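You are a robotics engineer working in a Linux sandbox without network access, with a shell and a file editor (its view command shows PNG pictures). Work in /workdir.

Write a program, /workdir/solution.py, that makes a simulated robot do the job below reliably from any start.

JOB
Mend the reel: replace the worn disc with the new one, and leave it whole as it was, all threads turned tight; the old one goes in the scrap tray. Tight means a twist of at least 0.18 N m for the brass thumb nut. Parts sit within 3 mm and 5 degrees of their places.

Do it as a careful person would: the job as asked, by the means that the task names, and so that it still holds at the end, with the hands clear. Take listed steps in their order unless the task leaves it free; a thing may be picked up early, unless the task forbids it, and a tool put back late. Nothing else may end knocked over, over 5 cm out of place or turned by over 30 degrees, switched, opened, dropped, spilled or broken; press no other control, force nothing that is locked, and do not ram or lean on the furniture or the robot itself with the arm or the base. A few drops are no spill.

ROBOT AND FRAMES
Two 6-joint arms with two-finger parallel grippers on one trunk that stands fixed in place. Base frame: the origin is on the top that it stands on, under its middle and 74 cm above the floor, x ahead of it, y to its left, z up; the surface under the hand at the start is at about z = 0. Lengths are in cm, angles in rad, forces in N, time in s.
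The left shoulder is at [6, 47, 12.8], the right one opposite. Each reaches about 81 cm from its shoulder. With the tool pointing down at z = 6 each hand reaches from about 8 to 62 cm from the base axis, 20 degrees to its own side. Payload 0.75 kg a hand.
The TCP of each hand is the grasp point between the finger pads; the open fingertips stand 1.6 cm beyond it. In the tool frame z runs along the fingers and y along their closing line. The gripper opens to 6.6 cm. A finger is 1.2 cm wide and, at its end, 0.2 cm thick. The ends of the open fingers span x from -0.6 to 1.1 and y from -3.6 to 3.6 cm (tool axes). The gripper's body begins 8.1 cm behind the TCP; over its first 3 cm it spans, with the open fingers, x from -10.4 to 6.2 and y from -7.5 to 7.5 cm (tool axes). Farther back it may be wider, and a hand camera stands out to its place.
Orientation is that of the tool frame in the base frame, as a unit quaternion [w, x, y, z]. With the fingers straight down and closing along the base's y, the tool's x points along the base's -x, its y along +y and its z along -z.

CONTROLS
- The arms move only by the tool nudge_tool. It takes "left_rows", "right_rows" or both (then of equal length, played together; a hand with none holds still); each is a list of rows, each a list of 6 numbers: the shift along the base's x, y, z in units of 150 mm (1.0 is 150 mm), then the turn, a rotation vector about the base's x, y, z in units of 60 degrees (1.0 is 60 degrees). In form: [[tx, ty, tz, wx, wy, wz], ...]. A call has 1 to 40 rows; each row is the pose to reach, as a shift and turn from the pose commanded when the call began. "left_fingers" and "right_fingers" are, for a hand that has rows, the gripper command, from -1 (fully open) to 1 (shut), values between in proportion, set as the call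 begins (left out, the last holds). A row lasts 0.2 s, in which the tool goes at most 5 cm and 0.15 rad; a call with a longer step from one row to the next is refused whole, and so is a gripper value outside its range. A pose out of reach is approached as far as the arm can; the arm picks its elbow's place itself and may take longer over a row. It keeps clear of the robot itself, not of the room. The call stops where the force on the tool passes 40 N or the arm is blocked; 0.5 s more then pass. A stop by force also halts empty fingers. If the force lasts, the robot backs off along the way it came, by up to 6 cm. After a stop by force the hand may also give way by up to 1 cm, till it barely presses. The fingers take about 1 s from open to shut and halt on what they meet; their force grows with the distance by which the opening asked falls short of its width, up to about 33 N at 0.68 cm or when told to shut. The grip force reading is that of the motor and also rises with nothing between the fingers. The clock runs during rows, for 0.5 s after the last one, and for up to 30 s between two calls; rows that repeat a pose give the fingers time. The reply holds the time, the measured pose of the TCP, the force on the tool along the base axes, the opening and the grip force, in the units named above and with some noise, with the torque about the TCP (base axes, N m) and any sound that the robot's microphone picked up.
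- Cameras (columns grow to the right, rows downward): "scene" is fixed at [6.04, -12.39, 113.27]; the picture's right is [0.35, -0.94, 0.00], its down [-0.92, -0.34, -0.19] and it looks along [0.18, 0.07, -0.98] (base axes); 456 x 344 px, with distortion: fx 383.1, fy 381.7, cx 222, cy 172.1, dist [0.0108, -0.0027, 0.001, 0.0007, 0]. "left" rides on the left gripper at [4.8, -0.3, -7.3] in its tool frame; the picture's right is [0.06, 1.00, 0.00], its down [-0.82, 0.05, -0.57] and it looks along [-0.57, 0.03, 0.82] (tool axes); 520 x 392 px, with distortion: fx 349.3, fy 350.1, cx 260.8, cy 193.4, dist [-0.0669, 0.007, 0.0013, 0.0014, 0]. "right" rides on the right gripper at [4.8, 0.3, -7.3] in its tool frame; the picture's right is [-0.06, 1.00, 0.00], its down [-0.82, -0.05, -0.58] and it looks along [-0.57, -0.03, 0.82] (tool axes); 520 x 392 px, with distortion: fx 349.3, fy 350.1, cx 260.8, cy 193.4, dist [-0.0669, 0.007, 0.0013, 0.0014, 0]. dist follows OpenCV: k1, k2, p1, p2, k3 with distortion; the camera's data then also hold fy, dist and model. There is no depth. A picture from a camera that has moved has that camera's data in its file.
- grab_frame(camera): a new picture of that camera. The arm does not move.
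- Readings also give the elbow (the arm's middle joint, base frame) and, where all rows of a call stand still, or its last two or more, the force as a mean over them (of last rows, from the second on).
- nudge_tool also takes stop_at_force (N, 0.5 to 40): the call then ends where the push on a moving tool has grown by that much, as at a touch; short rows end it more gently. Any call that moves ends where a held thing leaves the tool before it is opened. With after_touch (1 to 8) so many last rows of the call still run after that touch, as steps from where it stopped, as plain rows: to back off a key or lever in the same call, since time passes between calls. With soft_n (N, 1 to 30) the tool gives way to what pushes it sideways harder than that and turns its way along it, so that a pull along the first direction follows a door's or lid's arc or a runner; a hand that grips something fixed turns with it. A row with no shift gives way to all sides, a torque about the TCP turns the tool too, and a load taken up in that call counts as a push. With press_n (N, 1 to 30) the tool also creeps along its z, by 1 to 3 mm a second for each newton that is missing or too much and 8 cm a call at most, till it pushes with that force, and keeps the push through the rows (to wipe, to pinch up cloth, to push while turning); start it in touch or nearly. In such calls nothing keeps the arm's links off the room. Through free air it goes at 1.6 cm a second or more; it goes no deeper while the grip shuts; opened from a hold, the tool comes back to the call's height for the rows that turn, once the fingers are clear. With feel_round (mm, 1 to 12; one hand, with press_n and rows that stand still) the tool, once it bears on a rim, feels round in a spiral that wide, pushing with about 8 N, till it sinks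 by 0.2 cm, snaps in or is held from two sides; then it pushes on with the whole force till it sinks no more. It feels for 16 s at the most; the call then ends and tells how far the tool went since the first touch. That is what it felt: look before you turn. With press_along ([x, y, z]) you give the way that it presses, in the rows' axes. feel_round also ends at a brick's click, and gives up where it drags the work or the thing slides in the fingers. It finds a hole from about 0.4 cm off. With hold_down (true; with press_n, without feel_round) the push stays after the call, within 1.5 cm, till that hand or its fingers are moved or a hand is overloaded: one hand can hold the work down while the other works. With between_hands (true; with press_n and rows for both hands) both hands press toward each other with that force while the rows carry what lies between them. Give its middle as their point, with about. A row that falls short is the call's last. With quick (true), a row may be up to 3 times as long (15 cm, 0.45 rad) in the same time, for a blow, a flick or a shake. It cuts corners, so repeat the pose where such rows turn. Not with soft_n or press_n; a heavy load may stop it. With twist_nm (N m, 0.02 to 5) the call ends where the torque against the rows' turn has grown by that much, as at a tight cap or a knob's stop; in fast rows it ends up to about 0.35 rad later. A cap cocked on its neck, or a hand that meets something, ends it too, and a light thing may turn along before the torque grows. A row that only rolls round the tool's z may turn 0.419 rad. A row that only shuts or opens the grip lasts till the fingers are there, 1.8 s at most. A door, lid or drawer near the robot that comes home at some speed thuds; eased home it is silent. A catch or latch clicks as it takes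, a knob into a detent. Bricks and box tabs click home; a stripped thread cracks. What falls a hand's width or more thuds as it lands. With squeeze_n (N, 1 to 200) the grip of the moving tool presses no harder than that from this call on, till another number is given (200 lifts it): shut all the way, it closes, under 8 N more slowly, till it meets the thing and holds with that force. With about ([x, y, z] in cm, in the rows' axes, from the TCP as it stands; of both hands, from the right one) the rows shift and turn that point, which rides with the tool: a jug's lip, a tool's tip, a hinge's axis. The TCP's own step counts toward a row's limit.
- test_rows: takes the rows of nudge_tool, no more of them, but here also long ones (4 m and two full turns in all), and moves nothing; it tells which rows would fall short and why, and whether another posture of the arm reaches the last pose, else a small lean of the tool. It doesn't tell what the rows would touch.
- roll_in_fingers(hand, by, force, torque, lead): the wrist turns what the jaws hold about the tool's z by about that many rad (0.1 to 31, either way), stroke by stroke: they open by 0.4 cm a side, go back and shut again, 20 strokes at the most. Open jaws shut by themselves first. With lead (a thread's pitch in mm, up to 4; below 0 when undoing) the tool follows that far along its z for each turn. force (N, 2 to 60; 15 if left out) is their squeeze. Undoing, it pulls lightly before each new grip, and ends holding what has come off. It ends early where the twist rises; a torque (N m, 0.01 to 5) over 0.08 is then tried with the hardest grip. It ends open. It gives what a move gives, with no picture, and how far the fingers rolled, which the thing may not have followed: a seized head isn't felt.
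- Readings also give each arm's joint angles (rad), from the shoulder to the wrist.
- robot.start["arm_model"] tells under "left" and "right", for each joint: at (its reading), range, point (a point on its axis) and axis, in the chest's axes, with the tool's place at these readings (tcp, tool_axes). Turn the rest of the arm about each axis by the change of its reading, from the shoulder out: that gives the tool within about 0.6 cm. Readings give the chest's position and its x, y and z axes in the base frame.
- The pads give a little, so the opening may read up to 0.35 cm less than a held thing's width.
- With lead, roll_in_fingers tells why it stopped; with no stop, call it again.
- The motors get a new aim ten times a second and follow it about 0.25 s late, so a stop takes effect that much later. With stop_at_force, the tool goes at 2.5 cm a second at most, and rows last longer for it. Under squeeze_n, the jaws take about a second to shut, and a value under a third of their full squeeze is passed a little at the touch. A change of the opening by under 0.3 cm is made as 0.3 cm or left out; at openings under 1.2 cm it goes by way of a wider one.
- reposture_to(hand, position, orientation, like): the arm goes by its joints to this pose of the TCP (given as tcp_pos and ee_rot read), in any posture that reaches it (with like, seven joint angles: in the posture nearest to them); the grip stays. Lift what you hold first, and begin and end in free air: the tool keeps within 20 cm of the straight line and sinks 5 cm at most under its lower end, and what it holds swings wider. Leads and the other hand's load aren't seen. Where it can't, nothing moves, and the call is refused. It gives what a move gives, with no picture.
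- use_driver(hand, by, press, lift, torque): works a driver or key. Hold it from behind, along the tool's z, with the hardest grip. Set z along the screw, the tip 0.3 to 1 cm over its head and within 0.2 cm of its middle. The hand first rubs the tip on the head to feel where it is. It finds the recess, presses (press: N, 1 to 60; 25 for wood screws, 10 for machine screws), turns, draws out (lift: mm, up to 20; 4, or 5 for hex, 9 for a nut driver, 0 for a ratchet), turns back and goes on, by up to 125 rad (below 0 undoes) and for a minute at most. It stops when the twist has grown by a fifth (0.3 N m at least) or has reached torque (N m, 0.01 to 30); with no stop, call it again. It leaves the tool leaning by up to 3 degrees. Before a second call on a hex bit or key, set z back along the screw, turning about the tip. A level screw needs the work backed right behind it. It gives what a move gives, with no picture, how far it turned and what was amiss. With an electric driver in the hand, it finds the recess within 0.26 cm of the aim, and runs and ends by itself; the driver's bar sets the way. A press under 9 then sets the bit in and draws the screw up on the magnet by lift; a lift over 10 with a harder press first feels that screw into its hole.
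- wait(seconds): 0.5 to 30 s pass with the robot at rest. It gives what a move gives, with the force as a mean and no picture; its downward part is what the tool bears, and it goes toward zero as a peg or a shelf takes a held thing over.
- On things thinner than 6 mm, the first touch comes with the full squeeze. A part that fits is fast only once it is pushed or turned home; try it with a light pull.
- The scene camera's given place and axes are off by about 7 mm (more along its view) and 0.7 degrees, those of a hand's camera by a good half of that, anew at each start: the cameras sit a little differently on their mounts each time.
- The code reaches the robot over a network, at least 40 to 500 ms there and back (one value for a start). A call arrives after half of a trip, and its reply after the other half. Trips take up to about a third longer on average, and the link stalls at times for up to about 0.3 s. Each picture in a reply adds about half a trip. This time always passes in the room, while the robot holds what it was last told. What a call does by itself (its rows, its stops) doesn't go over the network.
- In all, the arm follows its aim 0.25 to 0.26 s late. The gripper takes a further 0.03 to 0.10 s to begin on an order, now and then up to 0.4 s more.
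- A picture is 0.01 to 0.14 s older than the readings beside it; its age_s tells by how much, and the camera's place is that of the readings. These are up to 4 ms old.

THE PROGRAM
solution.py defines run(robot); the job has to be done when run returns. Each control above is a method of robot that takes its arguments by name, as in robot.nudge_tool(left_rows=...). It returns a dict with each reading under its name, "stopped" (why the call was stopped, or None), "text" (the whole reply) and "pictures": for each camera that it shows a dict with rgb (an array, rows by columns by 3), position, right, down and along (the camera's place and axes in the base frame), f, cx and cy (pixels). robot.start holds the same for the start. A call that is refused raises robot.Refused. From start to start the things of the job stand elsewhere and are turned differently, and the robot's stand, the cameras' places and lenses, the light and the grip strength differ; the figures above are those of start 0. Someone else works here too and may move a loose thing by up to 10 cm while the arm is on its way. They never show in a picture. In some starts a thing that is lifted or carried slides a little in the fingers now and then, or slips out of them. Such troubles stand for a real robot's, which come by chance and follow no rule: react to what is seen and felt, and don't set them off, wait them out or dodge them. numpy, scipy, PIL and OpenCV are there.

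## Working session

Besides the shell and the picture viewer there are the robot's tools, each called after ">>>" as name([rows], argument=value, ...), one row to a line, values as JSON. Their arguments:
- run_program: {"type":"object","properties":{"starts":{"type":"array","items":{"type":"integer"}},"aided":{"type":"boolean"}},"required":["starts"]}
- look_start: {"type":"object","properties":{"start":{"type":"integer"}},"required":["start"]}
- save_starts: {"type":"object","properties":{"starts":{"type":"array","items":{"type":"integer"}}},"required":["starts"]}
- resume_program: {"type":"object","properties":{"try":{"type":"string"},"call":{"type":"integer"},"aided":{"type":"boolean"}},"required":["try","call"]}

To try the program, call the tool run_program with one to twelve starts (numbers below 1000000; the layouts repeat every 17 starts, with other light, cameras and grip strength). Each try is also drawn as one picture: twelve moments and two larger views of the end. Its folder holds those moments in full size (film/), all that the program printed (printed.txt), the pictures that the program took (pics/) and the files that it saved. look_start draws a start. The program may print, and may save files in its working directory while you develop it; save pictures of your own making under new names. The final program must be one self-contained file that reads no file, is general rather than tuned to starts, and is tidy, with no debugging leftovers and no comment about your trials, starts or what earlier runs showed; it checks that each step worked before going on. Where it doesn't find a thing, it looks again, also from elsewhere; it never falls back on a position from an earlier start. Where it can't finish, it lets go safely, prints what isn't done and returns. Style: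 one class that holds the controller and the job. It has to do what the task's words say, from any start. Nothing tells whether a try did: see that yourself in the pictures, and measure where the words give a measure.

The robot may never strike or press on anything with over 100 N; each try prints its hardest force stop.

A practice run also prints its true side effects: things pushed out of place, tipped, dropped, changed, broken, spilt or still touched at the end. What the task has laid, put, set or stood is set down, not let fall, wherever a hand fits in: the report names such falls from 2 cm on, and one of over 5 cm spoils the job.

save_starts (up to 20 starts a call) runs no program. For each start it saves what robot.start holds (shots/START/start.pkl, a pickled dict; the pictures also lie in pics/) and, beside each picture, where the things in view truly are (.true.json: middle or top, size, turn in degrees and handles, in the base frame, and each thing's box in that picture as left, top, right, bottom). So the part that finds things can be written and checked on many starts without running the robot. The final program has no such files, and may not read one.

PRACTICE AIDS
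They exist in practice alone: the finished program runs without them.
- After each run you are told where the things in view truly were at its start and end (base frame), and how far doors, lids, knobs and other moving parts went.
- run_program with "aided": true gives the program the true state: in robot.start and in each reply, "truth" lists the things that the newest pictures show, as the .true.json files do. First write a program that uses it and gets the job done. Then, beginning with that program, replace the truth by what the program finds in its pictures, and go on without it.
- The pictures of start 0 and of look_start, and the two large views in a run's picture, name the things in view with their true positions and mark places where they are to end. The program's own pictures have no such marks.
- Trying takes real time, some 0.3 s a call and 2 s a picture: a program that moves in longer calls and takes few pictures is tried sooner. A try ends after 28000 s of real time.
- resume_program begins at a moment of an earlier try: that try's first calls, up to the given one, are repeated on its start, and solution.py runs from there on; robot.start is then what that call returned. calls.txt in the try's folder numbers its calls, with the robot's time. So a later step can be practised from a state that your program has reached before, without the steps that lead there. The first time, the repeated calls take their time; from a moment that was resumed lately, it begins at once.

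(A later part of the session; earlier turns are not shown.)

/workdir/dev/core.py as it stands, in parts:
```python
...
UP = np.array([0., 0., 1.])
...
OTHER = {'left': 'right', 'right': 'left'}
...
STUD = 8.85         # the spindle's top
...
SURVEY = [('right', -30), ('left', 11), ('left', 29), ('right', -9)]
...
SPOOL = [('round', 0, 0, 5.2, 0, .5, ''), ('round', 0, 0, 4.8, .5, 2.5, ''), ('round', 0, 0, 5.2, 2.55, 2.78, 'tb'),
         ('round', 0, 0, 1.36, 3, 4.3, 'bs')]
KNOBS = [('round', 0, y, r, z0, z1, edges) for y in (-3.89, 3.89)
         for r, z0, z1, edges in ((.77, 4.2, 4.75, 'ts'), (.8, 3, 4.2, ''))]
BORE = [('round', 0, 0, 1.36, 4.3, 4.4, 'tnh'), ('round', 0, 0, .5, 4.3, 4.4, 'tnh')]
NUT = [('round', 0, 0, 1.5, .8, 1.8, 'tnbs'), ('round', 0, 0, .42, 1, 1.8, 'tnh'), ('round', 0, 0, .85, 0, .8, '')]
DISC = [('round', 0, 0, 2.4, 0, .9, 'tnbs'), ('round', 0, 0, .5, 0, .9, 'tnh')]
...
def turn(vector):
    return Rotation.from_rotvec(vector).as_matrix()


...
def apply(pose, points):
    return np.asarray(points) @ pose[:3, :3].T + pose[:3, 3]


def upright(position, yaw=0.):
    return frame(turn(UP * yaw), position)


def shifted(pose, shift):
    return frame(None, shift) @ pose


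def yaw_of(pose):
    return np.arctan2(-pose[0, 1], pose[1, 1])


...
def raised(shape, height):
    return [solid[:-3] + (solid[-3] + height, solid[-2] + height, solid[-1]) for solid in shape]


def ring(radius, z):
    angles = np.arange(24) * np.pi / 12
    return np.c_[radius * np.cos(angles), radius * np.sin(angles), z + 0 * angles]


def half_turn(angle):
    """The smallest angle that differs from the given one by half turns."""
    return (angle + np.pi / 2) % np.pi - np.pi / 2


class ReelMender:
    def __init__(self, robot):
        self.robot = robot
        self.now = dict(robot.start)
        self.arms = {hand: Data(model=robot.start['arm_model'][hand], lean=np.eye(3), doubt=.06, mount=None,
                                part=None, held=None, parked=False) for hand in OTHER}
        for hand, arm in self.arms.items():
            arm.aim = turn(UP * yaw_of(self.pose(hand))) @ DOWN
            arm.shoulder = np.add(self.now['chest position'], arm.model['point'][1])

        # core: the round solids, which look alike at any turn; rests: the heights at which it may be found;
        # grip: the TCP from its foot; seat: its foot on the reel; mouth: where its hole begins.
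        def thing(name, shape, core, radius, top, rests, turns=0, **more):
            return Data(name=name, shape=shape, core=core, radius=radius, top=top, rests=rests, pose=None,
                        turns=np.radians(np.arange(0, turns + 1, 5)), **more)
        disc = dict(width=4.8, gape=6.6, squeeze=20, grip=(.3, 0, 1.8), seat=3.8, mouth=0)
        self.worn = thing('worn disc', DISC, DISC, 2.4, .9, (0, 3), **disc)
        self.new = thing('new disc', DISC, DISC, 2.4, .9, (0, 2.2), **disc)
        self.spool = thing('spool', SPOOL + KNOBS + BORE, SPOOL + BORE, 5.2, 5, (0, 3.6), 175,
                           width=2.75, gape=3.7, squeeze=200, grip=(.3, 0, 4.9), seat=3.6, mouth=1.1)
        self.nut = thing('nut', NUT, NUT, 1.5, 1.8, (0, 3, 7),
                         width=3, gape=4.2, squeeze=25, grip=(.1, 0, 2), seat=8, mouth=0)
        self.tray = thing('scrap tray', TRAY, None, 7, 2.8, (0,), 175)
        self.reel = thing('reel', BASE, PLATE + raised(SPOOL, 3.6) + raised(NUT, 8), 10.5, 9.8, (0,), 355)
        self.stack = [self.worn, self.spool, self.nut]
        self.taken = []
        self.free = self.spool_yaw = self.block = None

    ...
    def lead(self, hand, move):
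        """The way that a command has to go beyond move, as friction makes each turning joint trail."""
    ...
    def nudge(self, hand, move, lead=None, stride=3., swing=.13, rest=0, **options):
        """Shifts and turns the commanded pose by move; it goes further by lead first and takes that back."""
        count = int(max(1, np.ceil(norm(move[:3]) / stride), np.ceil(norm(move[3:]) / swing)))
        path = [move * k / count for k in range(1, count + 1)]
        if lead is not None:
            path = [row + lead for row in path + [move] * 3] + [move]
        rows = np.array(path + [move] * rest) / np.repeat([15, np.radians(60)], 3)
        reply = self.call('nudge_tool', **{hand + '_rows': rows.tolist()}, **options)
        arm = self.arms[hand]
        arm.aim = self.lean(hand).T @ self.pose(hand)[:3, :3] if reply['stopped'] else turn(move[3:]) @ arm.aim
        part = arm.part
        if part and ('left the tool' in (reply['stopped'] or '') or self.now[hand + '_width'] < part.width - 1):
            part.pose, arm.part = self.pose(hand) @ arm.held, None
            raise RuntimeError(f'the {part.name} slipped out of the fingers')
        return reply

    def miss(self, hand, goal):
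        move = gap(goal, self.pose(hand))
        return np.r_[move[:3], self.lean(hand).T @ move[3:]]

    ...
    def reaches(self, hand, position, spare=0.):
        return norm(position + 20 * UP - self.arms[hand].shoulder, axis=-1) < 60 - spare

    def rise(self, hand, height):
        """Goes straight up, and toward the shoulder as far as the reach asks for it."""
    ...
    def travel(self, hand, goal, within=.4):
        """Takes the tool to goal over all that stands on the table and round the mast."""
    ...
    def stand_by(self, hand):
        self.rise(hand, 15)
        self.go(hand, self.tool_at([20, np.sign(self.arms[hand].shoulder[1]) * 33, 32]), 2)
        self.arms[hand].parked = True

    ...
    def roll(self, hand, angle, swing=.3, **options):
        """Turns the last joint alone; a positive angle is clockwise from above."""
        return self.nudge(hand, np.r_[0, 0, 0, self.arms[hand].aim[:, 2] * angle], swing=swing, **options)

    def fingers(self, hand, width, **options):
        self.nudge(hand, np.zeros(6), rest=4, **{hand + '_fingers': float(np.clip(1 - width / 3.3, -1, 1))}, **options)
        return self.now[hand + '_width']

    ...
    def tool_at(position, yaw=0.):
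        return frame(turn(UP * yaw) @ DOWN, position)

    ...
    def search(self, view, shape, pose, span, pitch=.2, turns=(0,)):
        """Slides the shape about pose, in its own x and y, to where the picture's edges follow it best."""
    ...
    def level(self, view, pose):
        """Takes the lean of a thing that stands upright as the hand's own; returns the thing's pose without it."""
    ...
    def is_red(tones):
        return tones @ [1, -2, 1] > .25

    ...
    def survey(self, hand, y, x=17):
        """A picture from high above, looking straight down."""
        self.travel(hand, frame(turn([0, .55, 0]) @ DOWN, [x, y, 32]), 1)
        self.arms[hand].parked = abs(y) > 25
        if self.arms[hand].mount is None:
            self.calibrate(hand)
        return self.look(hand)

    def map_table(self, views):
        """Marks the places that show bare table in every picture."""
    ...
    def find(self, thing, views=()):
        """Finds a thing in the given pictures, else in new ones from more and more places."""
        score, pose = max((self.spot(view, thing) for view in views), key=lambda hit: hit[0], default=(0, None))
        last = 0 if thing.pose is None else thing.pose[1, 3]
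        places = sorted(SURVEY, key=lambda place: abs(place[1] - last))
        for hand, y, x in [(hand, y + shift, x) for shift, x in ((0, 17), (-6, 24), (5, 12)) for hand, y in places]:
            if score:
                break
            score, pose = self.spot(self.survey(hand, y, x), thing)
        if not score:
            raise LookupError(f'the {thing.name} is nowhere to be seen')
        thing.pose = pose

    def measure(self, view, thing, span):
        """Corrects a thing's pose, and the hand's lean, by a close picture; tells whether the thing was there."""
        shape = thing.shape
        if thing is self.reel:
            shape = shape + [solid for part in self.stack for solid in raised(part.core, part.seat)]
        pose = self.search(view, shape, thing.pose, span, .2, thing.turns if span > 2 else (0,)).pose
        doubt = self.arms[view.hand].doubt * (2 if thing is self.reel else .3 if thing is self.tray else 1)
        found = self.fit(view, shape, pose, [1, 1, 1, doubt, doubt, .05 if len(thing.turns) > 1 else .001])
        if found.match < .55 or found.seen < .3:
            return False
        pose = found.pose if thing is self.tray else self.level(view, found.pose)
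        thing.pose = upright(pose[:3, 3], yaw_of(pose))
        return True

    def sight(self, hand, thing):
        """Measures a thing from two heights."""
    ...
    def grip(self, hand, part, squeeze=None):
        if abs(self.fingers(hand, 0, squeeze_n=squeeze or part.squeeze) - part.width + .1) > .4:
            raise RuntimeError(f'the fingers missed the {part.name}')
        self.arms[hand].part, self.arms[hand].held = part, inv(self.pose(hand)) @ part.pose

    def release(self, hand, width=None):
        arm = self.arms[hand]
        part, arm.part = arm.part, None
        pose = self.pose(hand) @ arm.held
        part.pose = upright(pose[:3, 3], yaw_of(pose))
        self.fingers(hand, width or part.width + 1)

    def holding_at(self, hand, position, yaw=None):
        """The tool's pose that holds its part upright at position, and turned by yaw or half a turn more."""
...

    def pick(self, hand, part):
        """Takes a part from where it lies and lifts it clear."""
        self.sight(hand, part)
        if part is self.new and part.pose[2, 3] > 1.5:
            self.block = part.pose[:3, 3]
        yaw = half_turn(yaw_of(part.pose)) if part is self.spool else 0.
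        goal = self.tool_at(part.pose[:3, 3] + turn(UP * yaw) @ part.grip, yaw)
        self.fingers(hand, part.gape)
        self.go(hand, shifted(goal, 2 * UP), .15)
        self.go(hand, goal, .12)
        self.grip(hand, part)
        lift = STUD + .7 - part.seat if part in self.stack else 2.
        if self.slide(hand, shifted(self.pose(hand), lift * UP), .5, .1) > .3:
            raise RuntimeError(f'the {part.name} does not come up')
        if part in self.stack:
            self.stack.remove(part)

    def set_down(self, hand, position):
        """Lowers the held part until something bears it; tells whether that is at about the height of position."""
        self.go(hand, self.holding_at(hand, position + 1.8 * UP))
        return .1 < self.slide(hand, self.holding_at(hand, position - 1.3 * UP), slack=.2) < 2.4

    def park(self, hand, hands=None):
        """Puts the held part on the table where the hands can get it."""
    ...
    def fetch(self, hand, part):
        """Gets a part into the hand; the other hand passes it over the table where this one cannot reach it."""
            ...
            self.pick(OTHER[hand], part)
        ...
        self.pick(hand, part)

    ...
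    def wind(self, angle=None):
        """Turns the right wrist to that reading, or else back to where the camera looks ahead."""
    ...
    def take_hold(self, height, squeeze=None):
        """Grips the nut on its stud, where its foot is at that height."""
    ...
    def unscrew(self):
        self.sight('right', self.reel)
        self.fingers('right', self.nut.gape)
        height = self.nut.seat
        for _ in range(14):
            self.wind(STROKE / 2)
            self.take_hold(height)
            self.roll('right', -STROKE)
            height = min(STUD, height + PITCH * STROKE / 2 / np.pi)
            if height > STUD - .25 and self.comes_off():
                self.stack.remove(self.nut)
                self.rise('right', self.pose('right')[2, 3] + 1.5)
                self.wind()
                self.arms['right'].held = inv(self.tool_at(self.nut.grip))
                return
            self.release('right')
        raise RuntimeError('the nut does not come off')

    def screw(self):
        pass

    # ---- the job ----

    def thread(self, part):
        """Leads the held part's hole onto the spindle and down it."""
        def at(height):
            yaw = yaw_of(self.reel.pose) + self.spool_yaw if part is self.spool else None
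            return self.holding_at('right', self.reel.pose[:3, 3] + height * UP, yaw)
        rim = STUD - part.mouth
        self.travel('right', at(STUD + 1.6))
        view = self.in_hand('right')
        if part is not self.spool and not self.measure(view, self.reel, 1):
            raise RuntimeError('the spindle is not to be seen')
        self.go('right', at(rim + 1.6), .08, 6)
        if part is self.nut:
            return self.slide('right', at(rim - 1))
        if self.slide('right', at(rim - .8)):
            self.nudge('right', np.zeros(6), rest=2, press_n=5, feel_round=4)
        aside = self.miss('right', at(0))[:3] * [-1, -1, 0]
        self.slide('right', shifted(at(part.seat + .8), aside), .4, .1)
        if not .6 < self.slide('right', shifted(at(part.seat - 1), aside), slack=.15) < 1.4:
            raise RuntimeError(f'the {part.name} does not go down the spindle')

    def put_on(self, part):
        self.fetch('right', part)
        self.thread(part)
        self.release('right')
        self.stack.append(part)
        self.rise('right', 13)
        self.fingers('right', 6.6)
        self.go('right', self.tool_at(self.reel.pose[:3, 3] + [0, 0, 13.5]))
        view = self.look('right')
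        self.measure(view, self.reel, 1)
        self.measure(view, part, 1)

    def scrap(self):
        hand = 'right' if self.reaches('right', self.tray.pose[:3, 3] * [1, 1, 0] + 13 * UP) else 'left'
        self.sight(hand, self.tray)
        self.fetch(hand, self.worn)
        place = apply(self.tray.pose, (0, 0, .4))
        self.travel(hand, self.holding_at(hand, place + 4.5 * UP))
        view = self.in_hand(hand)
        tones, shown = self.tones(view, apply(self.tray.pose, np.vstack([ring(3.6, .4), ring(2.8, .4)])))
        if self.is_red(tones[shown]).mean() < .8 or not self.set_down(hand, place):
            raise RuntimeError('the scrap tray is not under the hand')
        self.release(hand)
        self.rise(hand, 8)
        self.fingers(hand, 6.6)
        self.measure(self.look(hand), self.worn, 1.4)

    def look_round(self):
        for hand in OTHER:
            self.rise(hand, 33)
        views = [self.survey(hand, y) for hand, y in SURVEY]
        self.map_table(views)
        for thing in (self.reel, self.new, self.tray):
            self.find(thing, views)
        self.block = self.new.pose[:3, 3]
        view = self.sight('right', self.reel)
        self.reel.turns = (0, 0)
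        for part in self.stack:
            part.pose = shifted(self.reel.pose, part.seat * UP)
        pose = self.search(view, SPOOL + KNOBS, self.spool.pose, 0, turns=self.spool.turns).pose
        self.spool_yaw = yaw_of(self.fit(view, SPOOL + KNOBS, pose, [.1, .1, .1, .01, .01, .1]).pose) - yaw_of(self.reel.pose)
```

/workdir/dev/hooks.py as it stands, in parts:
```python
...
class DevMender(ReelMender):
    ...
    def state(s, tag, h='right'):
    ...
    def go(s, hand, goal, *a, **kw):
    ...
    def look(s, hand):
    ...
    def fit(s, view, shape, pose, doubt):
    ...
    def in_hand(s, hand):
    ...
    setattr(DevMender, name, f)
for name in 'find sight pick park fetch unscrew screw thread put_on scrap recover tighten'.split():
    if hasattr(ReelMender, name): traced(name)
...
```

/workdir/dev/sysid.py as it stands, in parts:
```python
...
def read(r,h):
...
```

View /workdir/viz/a.png

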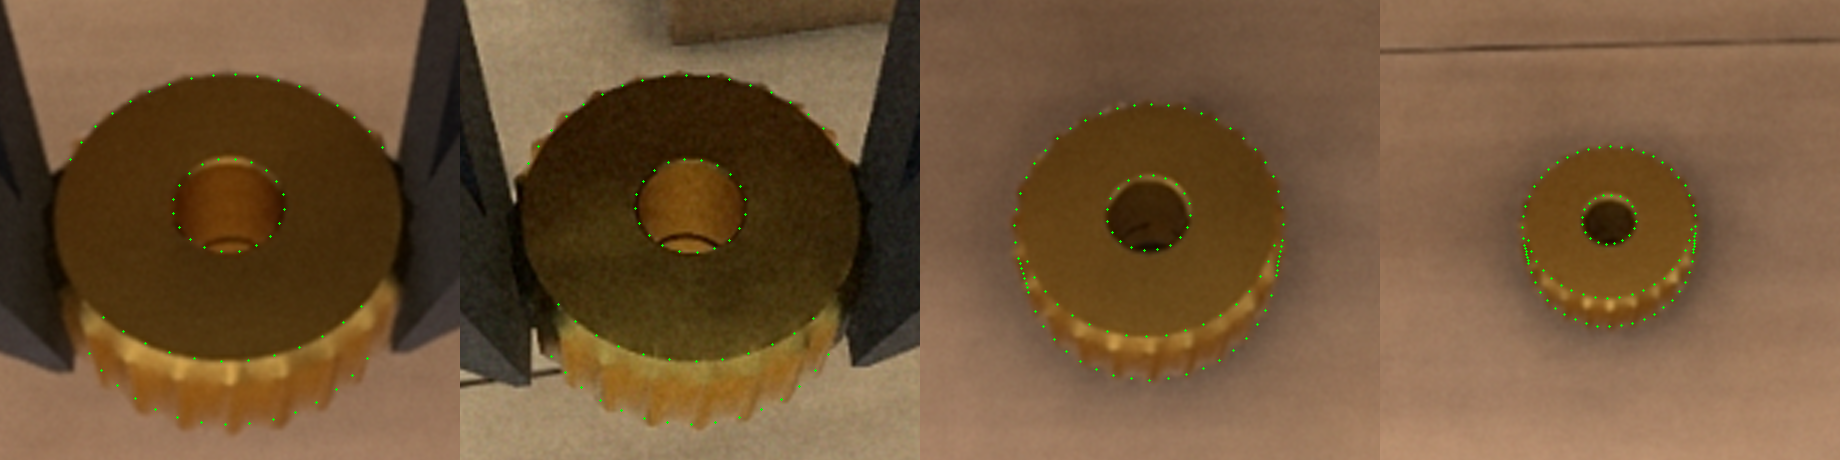

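```bash
cd /workdir && cp dev/core.py dev/core_v1.py && python - <<'E'
import re
s=open('dev/core.py').read()
def rep(a,b,n=1):
    global s
    assert s.count(a)>=1,a
    s=s.replace(a,b)
def method(name,new):
    global s
    m=re.search(r'    def %s\(self.*?(?=\n    def |\n    # ----|\n    @static|\Z)'%name,s,re.S); assert m,name
    s=s[:m.start()]+new.strip('\n')+'\n'+s[m.end():]
rep("""NUT = [('round', 0, 0, 1.5, .8, 1.8, 'tnbs'), ('round', 0, 0, .42, 1, 1.8, 'tnh'), ('round', 0, 0, .85, 0, .8, '')]""",
"""NUT = [('round', 0, 0, 1.48, .72, 1.7, 'tbs'), ('round', 0, 0, 1.41, 1.7, 1.8, 'nh'), ('round', 0, 0, .46, 1, 1.8, 'tnh'),
       ('round', 0, 0, .85, 0, .72, '')]""")
rep("rests=rests, pose=None,\n","rests=rests, pose=None, lost=False,\n")
rep("""        self.stack = [self.worn, self.spool, self.nut]
        self.taken = []
""","""        self.parts = [self.worn, self.new, self.spool, self.nut]
        self.taken = []
        self.tight = False
""")
rep("""        part = arm.part
        if part and ('left the tool' in (reply['stopped'] or '') or self.now[hand + '_width'] < part.width - 1):
            part.pose, arm.part = self.pose(hand) @ arm.held, None
            raise RuntimeError(f'the {part.name} slipped out of the fingers')
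        return reply
""","""        part = arm.part
        if part:
            part.pose = self.pose(hand) @ arm.held
            if 'left the tool' in (reply['stopped'] or '') or self.now[hand + '_width'] < part.width - 1:
                part.lost, arm.part = True, None
                raise RuntimeError(f'the {part.name} slipped out of the fingers')
        return reply
""")
method('slide','''
    def slide(self, hand, goal, pace=.25, slack=0., force=6.):
        """Goes straight up or down to goal in short steps; returns the way that is left if it is held up."""
        sense, left, loads = np.sign(self.miss(hand, goal)[2]), [], []
        while True:
            move = self.miss(hand, goal)
            left.append(move[2] * sense)
            loads.append(-sense * self.now[hand + '_wrist_force'][2])
            if left[-1] < .1:
                return 0.
            pressed = len(left) > 2 and loads[-1] > np.median(loads[1:-1]) + force
            if pressed or (len(left) > 4 and left[-4] - left[-1] < .8 * pace):
                self.nudge(hand, np.r_[0, 0, -(1.5 if pressed else 2.5) * pace * sense, 0, 0, 0])
                return left[-1]
            move[:2] *= .7 * max(0, 1 - slack / (norm(move[:2]) + 1e-9))
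            move[2], move[3:] = sense * pace, .4 * move[3:]
            if len(left) == 1:
                move = move + 1.5 * self.lead(hand, np.r_[0, 0, sense, 0, 0, 0])
            if self.nudge(hand, move)['stopped']:
                return left[-1]
''')
rep("""        thing.pose = pose

    def measure""","""        thing.pose = pose

    def measure""")
method('measure','''
    def measure(self, view, thing, span):
        """Corrects a thing's pose, and the hand's lean, by a close picture; tells whether the thing was there."""
        shape = thing.shape
        if thing is self.reel:
            shape = shape + [solid for part in self.stack() for solid in raised(part.core, part.seat)]
        pose = self.search(view, shape, thing.pose, span, .2, thing.turns if span > 2 else (0,)).pose
        doubt = self.arms[view.hand].doubt * (2 if thing is self.reel else .3 if thing is self.tray else 1)
        found = self.fit(view, shape, pose, [1, 1, 1, doubt, doubt, .001 if shape is thing.core else .05])
        if found.match < .55 or found.seen < .3:
            return False
        pose = found.pose if thing is self.tray else self.level(view, found.pose)
        thing.pose, thing.lost = upright(pose[:3, 3], yaw_of(pose)), False
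        return True
''')
method('pick','''
    def pick(self, hand, part):
        """Takes a part from where it lies and lifts it clear."""
        self.sight(hand, part)
        if part is self.new and 1.5 < part.pose[2, 3] < 2.7:
            self.block = part.pose[:3, 3]
        yaw = half_turn(yaw_of(part.pose)) if part is self.spool else 0.
        goal = self.tool_at(part.pose[:3, 3] + turn(UP * yaw) @ part.grip, yaw)
        lift = STUD + .7 - part.seat if self.on_reel(part) else 2.
        self.fingers(hand, part.gape)
        self.go(hand, shifted(goal, 2 * UP), .15)
        self.go(hand, goal, .12)
        self.grip(hand, part)
        if self.slide(hand, shifted(self.pose(hand), lift * UP), .5, .1, 20) > .3:
            raise RuntimeError(f'the {part.name} does not come up')
''')
rep("""        pose = self.pose(hand) @ arm.held
        part.pose = upright(pose[:3, 3], yaw_of(pose))
        self.fingers(hand, width or part.width + 1)""","""        part.pose = upright(part.pose[:3, 3], yaw_of(part.pose))
        self.fingers(hand, part.width + 1)""")
rep("def release(self, hand, width=None):","def release(self, hand):")
rep("""        height = self.nut.seat
        for _ in range(14):""","""        height = np.clip(self.height(self.nut), self.nut.seat, STUD)
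        self.tight = False
        for _ in range(14):""")
rep("""                self.stack.remove(self.nut)
""","")
i=s.index("    # ---- the job ----")
s=s[:i]+'''    # ---- the job ----

    def height(self, part):
        return part.pose[2, 3] - self.reel.pose[2, 3]

    def on_reel(self, part):
        return part.pose is not None and norm((part.pose - self.reel.pose)[:2, 3]) < .9 and \\
            self.height(part) + part.mouth < STUD + .5

    def stack(self):
        """The parts on the spindle, from the bottom up."""
        return [part for part in self.parts if self.on_reel(part)]

    def seated(self, part):
        if part is self.spool and abs(half_turn(yaw_of(part.pose) - yaw_of(self.reel.pose) - self.spool_yaw)) > .06:
            return False
        return part is self.nut or abs(self.height(part) - part.seat) < .4

    def scrapped(self):
        return (abs(apply(inv(self.tray.pose), self.worn.pose[:3, 3])) < [3, 4, 1.5]).all()

    def look_round(self):
        """Finds the things and the free table, and notes how the parts sit on the reel."""
        for hand in OTHER:
            self.rise(hand, 33)
        views = [self.survey(hand, y) for hand, y in SURVEY]
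        self.map_table(views)
        for thing in (self.reel, self.new, self.tray):
            self.find(thing, views)
        self.block = self.new.pose[:3, 3]
        self.stock_reel()
        view = self.sight('right', self.reel)
        self.reel.turns = (0,)
        self.stock_reel()
        pose = self.search(view, SPOOL + KNOBS, self.spool.pose, 0, turns=self.spool.turns).pose
        self.spool.pose = upright(pose[:3, 3], yaw_of(self.fit(view, SPOOL + KNOBS, pose, [.1, .1, .1, .01, .01, .1]).pose))
        self.spool_yaw = yaw_of(self.spool.pose) - yaw_of(self.reel.pose)

    def stock_reel(self):
        for part in (self.worn, self.spool, self.nut):
            part.pose = shifted(self.reel.pose, part.seat * UP)

    def thread(self, part):
        """Leads the held part's hole onto the spindle and down it."""
        def at(height):
            yaw = yaw_of(self.reel.pose) + self.spool_yaw if part is self.spool else None
            return self.holding_at('right', self.reel.pose[:3, 3] + height * UP, yaw)
        rim = STUD - part.mouth
        self.travel('right', at(STUD + 1.6))
        view = self.in_hand('right')
        if part is not self.spool and not self.measure(view, self.reel, 1):
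            raise RuntimeError('the spindle is not to be seen')
        self.go('right', at(rim + 1.6), .08, 6)
        if part is self.nut:
            return self.slide('right', at(rim - 1))
        if self.slide('right', at(rim - .8)):
            self.nudge('right', np.zeros(6), rest=2, press_n=5, feel_round=4)
        aside = self.miss('right', at(0))[:3] * [-1, -1, 0]
        self.slide('right', shifted(at(part.seat + .8), aside), .4, .1, 10)
        if not .5 < self.slide('right', shifted(at(part.seat - 1), aside), slack=.15) < 1.5:
            raise RuntimeError(f'the {part.name} does not go down the spindle')

    def check(self, hand, part):
        """Leaves the part that was just let go, and measures it from above."""
        part.lost = True
        self.rise(hand, 13 if self.on_reel(part) else 8)
        self.fingers(hand, 6.6)
        if self.on_reel(part):
            self.go(hand, self.tool_at(self.reel.pose[:3, 3] + 13.5 * UP))
        view = self.look(hand)
        if self.on_reel(part):
            self.measure(view, self.reel, 1)
        if not self.measure(view, part, 1.4):
            raise RuntimeError(f'the {part.name} is not where it was put')

    def put_on(self, part):
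        self.fetch('right', part)
        self.thread(part)
        self.release('right')
        self.check('right', part)

    def take_off(self, part):
        if part is self.worn:
            return self.scrap()
        if part is self.nut:
            self.unscrew()
        else:
            self.pick('right', part)
        self.park('right')

    def hand_for(self, thing):
        return 'right' if self.reaches('right', thing.pose[:3, 3] * [1, 1, 0] + 13 * UP) else 'left'

    def scrap(self):
        hand = self.hand_for(self.tray)
        self.sight(hand, self.tray)
        self.fetch(hand, self.worn)
        place = apply(self.tray.pose, (0, 0, .4))
        self.travel(hand, self.holding_at(hand, place + 4.5 * UP))
        view = self.in_hand(hand)
        tones, shown = self.tones(view, apply(self.tray.pose, np.vstack([ring(3.6, .4), ring(2.8, .4)])))
        if self.is_red(tones[shown]).mean() < .8 or not self.set_down(hand, place):
            raise RuntimeError('the scrap tray is not under the hand')
        self.release(hand)
        self.check(hand, self.worn)

    def free_hands(self):
        """Lets go of what a setback has left in the fingers, where it is safe."""
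        for hand, arm in self.arms.items():
            if arm.part and self.on_reel(arm.part) and self.seated(arm.part):
                self.release(hand)
            elif arm.part:
                self.slide(hand, shifted(self.pose(hand), UP * max(1, STUD + .7 - self.height(arm.part))), .5, .1, 20)
                self.park(hand)
            if self.now[hand + '_width'] < 6:
                self.fingers(hand, min(6.6, self.now[hand + '_width'] + 1))
                self.rise(hand, 13)
                self.fingers(hand, 6.6)
        if abs(yaw_of(self.pose('right'))) > 1.6:
            self.wind()

    def step(self):
        """Does the next thing that the state of the parts asks for; tells whether the job is done."""
        wanted, stack = self.parts[1:], self.stack()
        lost = [part for part in self.parts if part.lost]
        if self.spool_yaw is None:
            self.look_round()
        elif lost:
            self.find(lost[0])
            self.sight(self.hand_for(lost[0]), lost[0])
        elif not all(part is due and self.seated(part) for part, due in zip(stack, wanted)):
            self.take_off(stack[-1])
        elif not self.scrapped():
            self.scrap()
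        elif len(stack) < len(wanted):
            self.put_on(wanted[len(stack)])
        elif not self.tight:
            self.screw()
        else:
            return True
        return False

    def undone(self):
        if self.spool_yaw is None:
            return ['the whole job']
        jobs = [(self.scrapped(), 'the worn disc is not in the scrap tray'), (self.tight, 'the nut is not tight')]
        jobs += [(self.on_reel(part) and self.seated(part), f'the {part.name} is not in its place') for part in self.parts[1:]]
        return [words for done, words in jobs if not done]

    def run(self):
        setback = None
        for _ in range(45):
            try:
                if setback:
                    self.free_hands()
                    setback = None
                if self.step():
                    break
            except (RuntimeError, self.robot.Refused) as error:
                setback = error
                print('Setback:', error)
            except LookupError as error:
                print('Giving up:', error)
                break
        for leave in [self.free_hands] + [lambda hand=hand: self.stand_by(hand) for hand in OTHER]:
            try:
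                leave()
            except (RuntimeError, LookupError, self.robot.Refused) as error:
                print('Setback:', error)
        undone = self.undone()
        print('Not done: ' + '; '.join(undone) if undone else 'The reel is mended.')


def run(robot):
    ReelMender(robot).run()
'''
open('dev/core.py','w').write(s)
h=open('dev/hooks.py').read()
h=h.replace("'find sight pick park fetch unscrew screw thread put_on scrap recover tighten'","'find sight pick park unscrew screw thread put_on scrap free_hands tighten check'")
open('dev/hooks.py','w').write(h)
E
cat > dev/e8.py <<'E'
def exp_screw(m):
    h='right'; m.fingers(h,m.nut.gape); height=STUD-.1
    for k in range(12):
        m.wind(-2.6); m.take_hold(height,10); m.state('hold'); r=m.roll(h,5.2,swing=.2,twist_nm=.1); m.state('turned'); height=max(8,height-.1)
        m.release(h)
        if r['stopped']: break
    m.wind(-1); m.take_hold(8,200); m.state('firm')
    for k in range(40):
        m.roll(h,.02,rest=5); m.state('twist')
        if abs(m.now['right_wrist_torque'][2])>.75: break
    m.release(h); m.rise(h,16); m.wind(); m.look(h); m.tight=True
DevMender.screw=exp_screw
def script(m): m.run()
E
cat dev/core.py dev/hooks.py dev/e8.py > solution.py; python -c "import ast;ast.parse(open('solution.py').read())"
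```

```text
(no output)
```

>>> run_program(starts=[0,1,2,3,4,5], aided=true)

```text
start 0: the program ran to its end; ended at 879 s after 493 calls; force stops 0; side effects: none; picture: runs/014_start0/film.png
truly, at the start (base frame, cm): new disc middle [19.9, 4.8, 2.7], turned -99.0 degrees; walnut spool middle [28.0, -17.0, 6.1], turned -90.0 degrees; brass thumb nut middle [28.0, -17.0, 8.9], turned -90.0 degrees; scrap top [19.7, 27.4, 0.4], turned -63.0 degrees; spares block middle [19.9, 4.8, 1.6], turned -99.0 degrees; scrap tray middle [19.7, 27.4, 1.4], turned -63.0 degrees; reel leaflet middle [63.9, -28.1, 13.3], turned -88.0 degrees
truly, at the end (base frame, cm): walnut spool middle [28.0, -17.1, 6.1], turned -74.0 degrees; brass thumb nut middle [28.0, -17.0, 8.9], turned -74.0 degrees; worn disc middle [20.1, 27.6, 0.9], turned -89.0 degrees; scrap top [19.7, 27.4, 0.4], turned -63.0 degrees; scrap tray middle [19.7, 27.4, 1.4], turned -63.0 degrees; spares block middle [19.9, 4.8, 1.6], turned -99.0 degrees
Setback: the scrap tray was not where it had been
The reel is mended.

start 1: the program ran to its end; ended at 863 s after 465 calls; force stops 0; side effects: none; picture: runs/014_start1/film.png
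truly, at the start (base frame, cm): new disc middle [10.8, 6.0, 2.7], turned -91.0 degrees; walnut spool middle [8.0, -22.0, 6.1], turned -90.0 degrees; brass thumb nut middle [8.0, -22.0, 8.9], turned -90.0 degrees; scrap top [3.6, 24.2, 0.4], turned -121.0 degrees; reel leaflet middle [41.8, -36.3, 13.3], turned -74.0 degrees; spool of line middle [51.5, 45.0, 3.0], turned 0.0 degrees; reel grease can middle [53.5, 55.0, 2.5], turned -14.0 degrees
truly, at the end (base frame, cm): walnut spool middle [8.0, -22.0, 6.1], turned -91.0 degrees; brass thumb nut middle [8.0, -22.0, 8.9], turned -117.0 degrees; worn disc middle [3.9, 24.2, 0.9], turned -80.0 degrees; scrap top [3.6, 23.8, 0.4], turned -121.0 degrees; reel leaflet middle [41.8, -36.3, 13.3], turned -74.0 degrees; scrap tray middle [3.6, 23.8, 1.4], turned -121.0 degrees; spares block middle [10.8, 6.0, 1.6], turned -91.0 degrees; spool of line middle [51.5, 45.0, 3.0], turned 0.0 degrees
The reel is mended.

start 2: the program ran to its end; ended at 1546 s after 752 calls; force stops 1, the hardest at 46 N; side effects: none; picture: runs/014_start2/film.png
truly, at the start (base frame, cm): new disc middle [26.7, -1.9, 2.7], turned -108.0 degrees; walnut spool middle [23.0, -32.0, 6.1], turned -90.0 degrees; brass thumb nut middle [23.0, -32.0, 8.9], turned -90.0 degrees; scrap top [17.7, 14.1, 0.4], turned -113.0 degrees; reel leaflet middle [57.4, -36.4, 13.3], turned -71.0 degrees; reel grease can middle [68.5, 45.0, 2.5], turned -14.0 degrees; spool of line middle [66.5, 35.0, 3.0], turned 0.0 degrees
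truly, at the end (base frame, cm): walnut spool middle [23.0, -32.0, 6.1], turned -89.0 degrees; brass thumb nut middle [10.9, -35.0, 0.9], turned -57.0 degrees; worn disc middle [17.7, 14.1, 0.9], turned -93.0 degrees; scrap top [17.7, 13.7, 0.4], turned -113.0 degrees; scrap tray middle [17.7, 13.7, 1.4], turned -113.0 degrees; reel leaflet middle [57.4, -36.4, 13.3], turned -71.0 degrees; spares block middle [26.7, -2.0, 1.6], turned -108.0 degrees
Setback: the left hand did not get to [16. -4. 33.]
Setback: the nut is not where it was put
Setback: the right hand was stopped: stopped in row 3 (right hand): the force on the tool passed its limit at 46 N (the readings are from after the stop); the commanded pose is now the measured one
Setback: the fingers missed the nut
Setback: the fingers missed the nut
Setback: the fingers missed the nut
Setback: the fingers missed the nut
Setback: the fingers missed the nut
Setback: the fingers missed the nut
Setback: the fingers missed the nut
Setback: the fingers missed the nut
Setback: the fingers missed the nut
Setback: the fingers missed the nut
Setback: the fingers missed the nut
Setback: the fingers missed the nut
Setback: the fingers missed the nut
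Setback: the fingers missed the nut
Setback: the fingers missed the nut
Setback: the fingers missed the nut
Setback: the fingers missed the nut
Setback: the fingers missed the nut
Setback: the fingers missed the nut
Setback: the fingers missed the nut
Setback: the fingers missed the nut
Setback: the fingers missed the nut
Setback: the fingers missed the nut
Setback: the fingers missed the nut
Setback: the fingers missed the nut
Setback: the fingers missed the nut
Setback: the fingers missed the nut
Setback: the fingers missed the nut
Setback: the fingers missed the nut
Setback: the fingers missed the nut
Setback: the fingers missed the nut
Setback: the fingers missed the nut
Setback: the fingers missed the nut
Setback: the fingers missed the nut
Setback: the fingers missed the nut
Not done: the nut is not tight

start 3: the program ran to its end; ended at 1529 s after 762 calls; force stops 0; side effects: none; picture: runs/014_start3/film.png
truly, at the start (base frame, cm): new disc middle [19.2, 4.4, 2.7], turned -98.0 degrees; walnut spool middle [13.0, -22.0, 6.1], turned -90.0 degrees; brass thumb nut middle [13.0, -22.0, 8.9], turned -90.0 degrees; scrap top [2.7, 24.8, 0.4], turned -93.0 degrees; reel leaflet middle [36.6, -34.7, 13.3], turned -100.0 degrees; spool of line middle [56.5, 45.0, 3.0], turned 0.0 degrees; reel grease can middle [58.5, 55.0, 2.5], turned -14.0 degrees; spool of line middle [58.5, -67.0, 3.0], turned 14.0 degrees
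truly, at the end (base frame, cm): walnut spool middle [13.0, -22.0, 6.1], turned -79.0 degrees; brass thumb nut middle [8.2, -22.2, 7.5], turned -77.0 degrees; worn disc middle [3.2, 24.8, 0.9], turned -88.0 degrees; scrap top [2.7, 24.4, 0.4], turned -93.0 degrees; reel leaflet middle [36.6, -34.7, 13.3], turned -100.0 degrees; scrap tray middle [2.7, 24.4, 1.4], turned -93.0 degrees; spares block middle [19.2, 4.3, 1.6], turned -98.0 degrees
Setback: the left hand did not get to [15. -4. 32.]
Setback: the spool slipped out of the fingers
Setback: the fingers missed the nut
Setback: the fingers missed the nut
Setback: the fingers missed the nut
Setback: the fingers missed the nut
Setback: the fingers missed the nut
Setback: the fingers missed the nut
Setback: the fingers missed the nut
Setback: the fingers missed the nut
Setback: the fingers missed the nut
Setback: the fingers missed the nut
Setback: the fingers missed the nut
Setback: the fingers missed the nut
Setback: the fingers missed the nut
Setback: the fingers missed the nut
Setback: the fingers missed the nut
Setback: the fingers missed the nut
Setback: the fingers missed the nut
Setback: the fingers missed the nut
Setback: the fingers missed the nut
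Setback: the fingers missed the nut
Setback: the fingers missed the nut
Setback: the fingers missed the nut
Setback: the fingers missed the nut
Setback: the fingers missed the nut
Setback: the fingers missed the nut
Setback: the fingers missed the nut
Setback: the fingers missed the nut
Setback: the fingers missed the nut
Setback: the fingers missed the nut
Setback: the fingers missed the nut
Setback: the fingers missed the nut
Setback: the fingers missed the nut
Setback: the fingers missed the nut
Setback: the fingers missed the nut
Setback: the fingers missed the nut
Not done: the nut is not tight

start 4: the program ran to its end; ended at 831 s after 476 calls; force stops 0; side effects: none; picture: runs/014_start4/film.png
truly, at the start (base frame, cm): new disc middle [12.8, -1.2, 2.7], turned -60.0 degrees; walnut spool middle [13.0, -27.0, 6.1], turned -90.0 degrees; brass thumb nut middle [13.0, -27.0, 8.9], turned -90.0 degrees; reel leaflet middle [34.5, -49.0, 13.3], turned -89.0 degrees; spool of line middle [56.5, 40.0, 3.0], turned 0.0 degrees; reel grease can middle [58.5, 50.0, 2.5], turned -14.0 degrees; spool of line middle [58.5, -72.0, 3.0], turned 14.0 degrees
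truly, at the end (base frame, cm): walnut spool middle [13.0, -27.1, 6.1], turned -89.0 degrees; worn disc middle [1.8, 18.3, 0.9], turned -100.0 degrees; scrap top [1.5, 17.8, 0.4], turned -116.0 degrees; reel leaflet middle [34.5, -49.0, 13.3], turned -89.0 degrees; scrap tray middle [1.5, 17.8, 1.4], turned -116.0 degrees; spares block middle [12.8, -1.2, 1.6], turned -60.0 degrees
Setback: the nut was not where it had been
The reel is mended.

start 5: the program ran to its end; ended at 773 s after 420 calls; force stops 0; side effects: none; picture: runs/014_start5/film.png
truly, at the start (base frame, cm): new disc middle [36.0, -5.0, 2.7], turned -76.0 degrees; walnut spool middle [28.0, -37.0, 6.1], turned -90.0 degrees; brass thumb nut middle [28.0, -37.0, 8.9], turned -90.0 degrees; scrap top [32.9, -17.6, 0.4], turned 18.0 degrees; scrap tray middle [32.9, -17.6, 1.4], turned 18.0 degrees; reel leaflet middle [61.0, -38.4, 13.3], turned -104.0 degrees; reel grease can middle [73.5, 40.0, 2.5], turned -14.0 degrees
truly, at the end (base frame, cm): walnut spool middle [28.0, -37.0, 6.1], turned -92.0 degrees; brass thumb nut middle [28.0, -37.0, 8.9], turned -57.0 degrees; worn disc middle [32.6, -17.4, 0.9], turned -92.0 degrees; scrap top [32.8, -17.7, 0.4], turned 19.0 degrees; scrap tray middle [32.8, -17.7, 1.4], turned 19.0 degrees; spares block middle [36.0, -5.2, 1.6], turned -76.0 degrees
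Setback: the spool slipped out of the fingers
The reel is mended.
```

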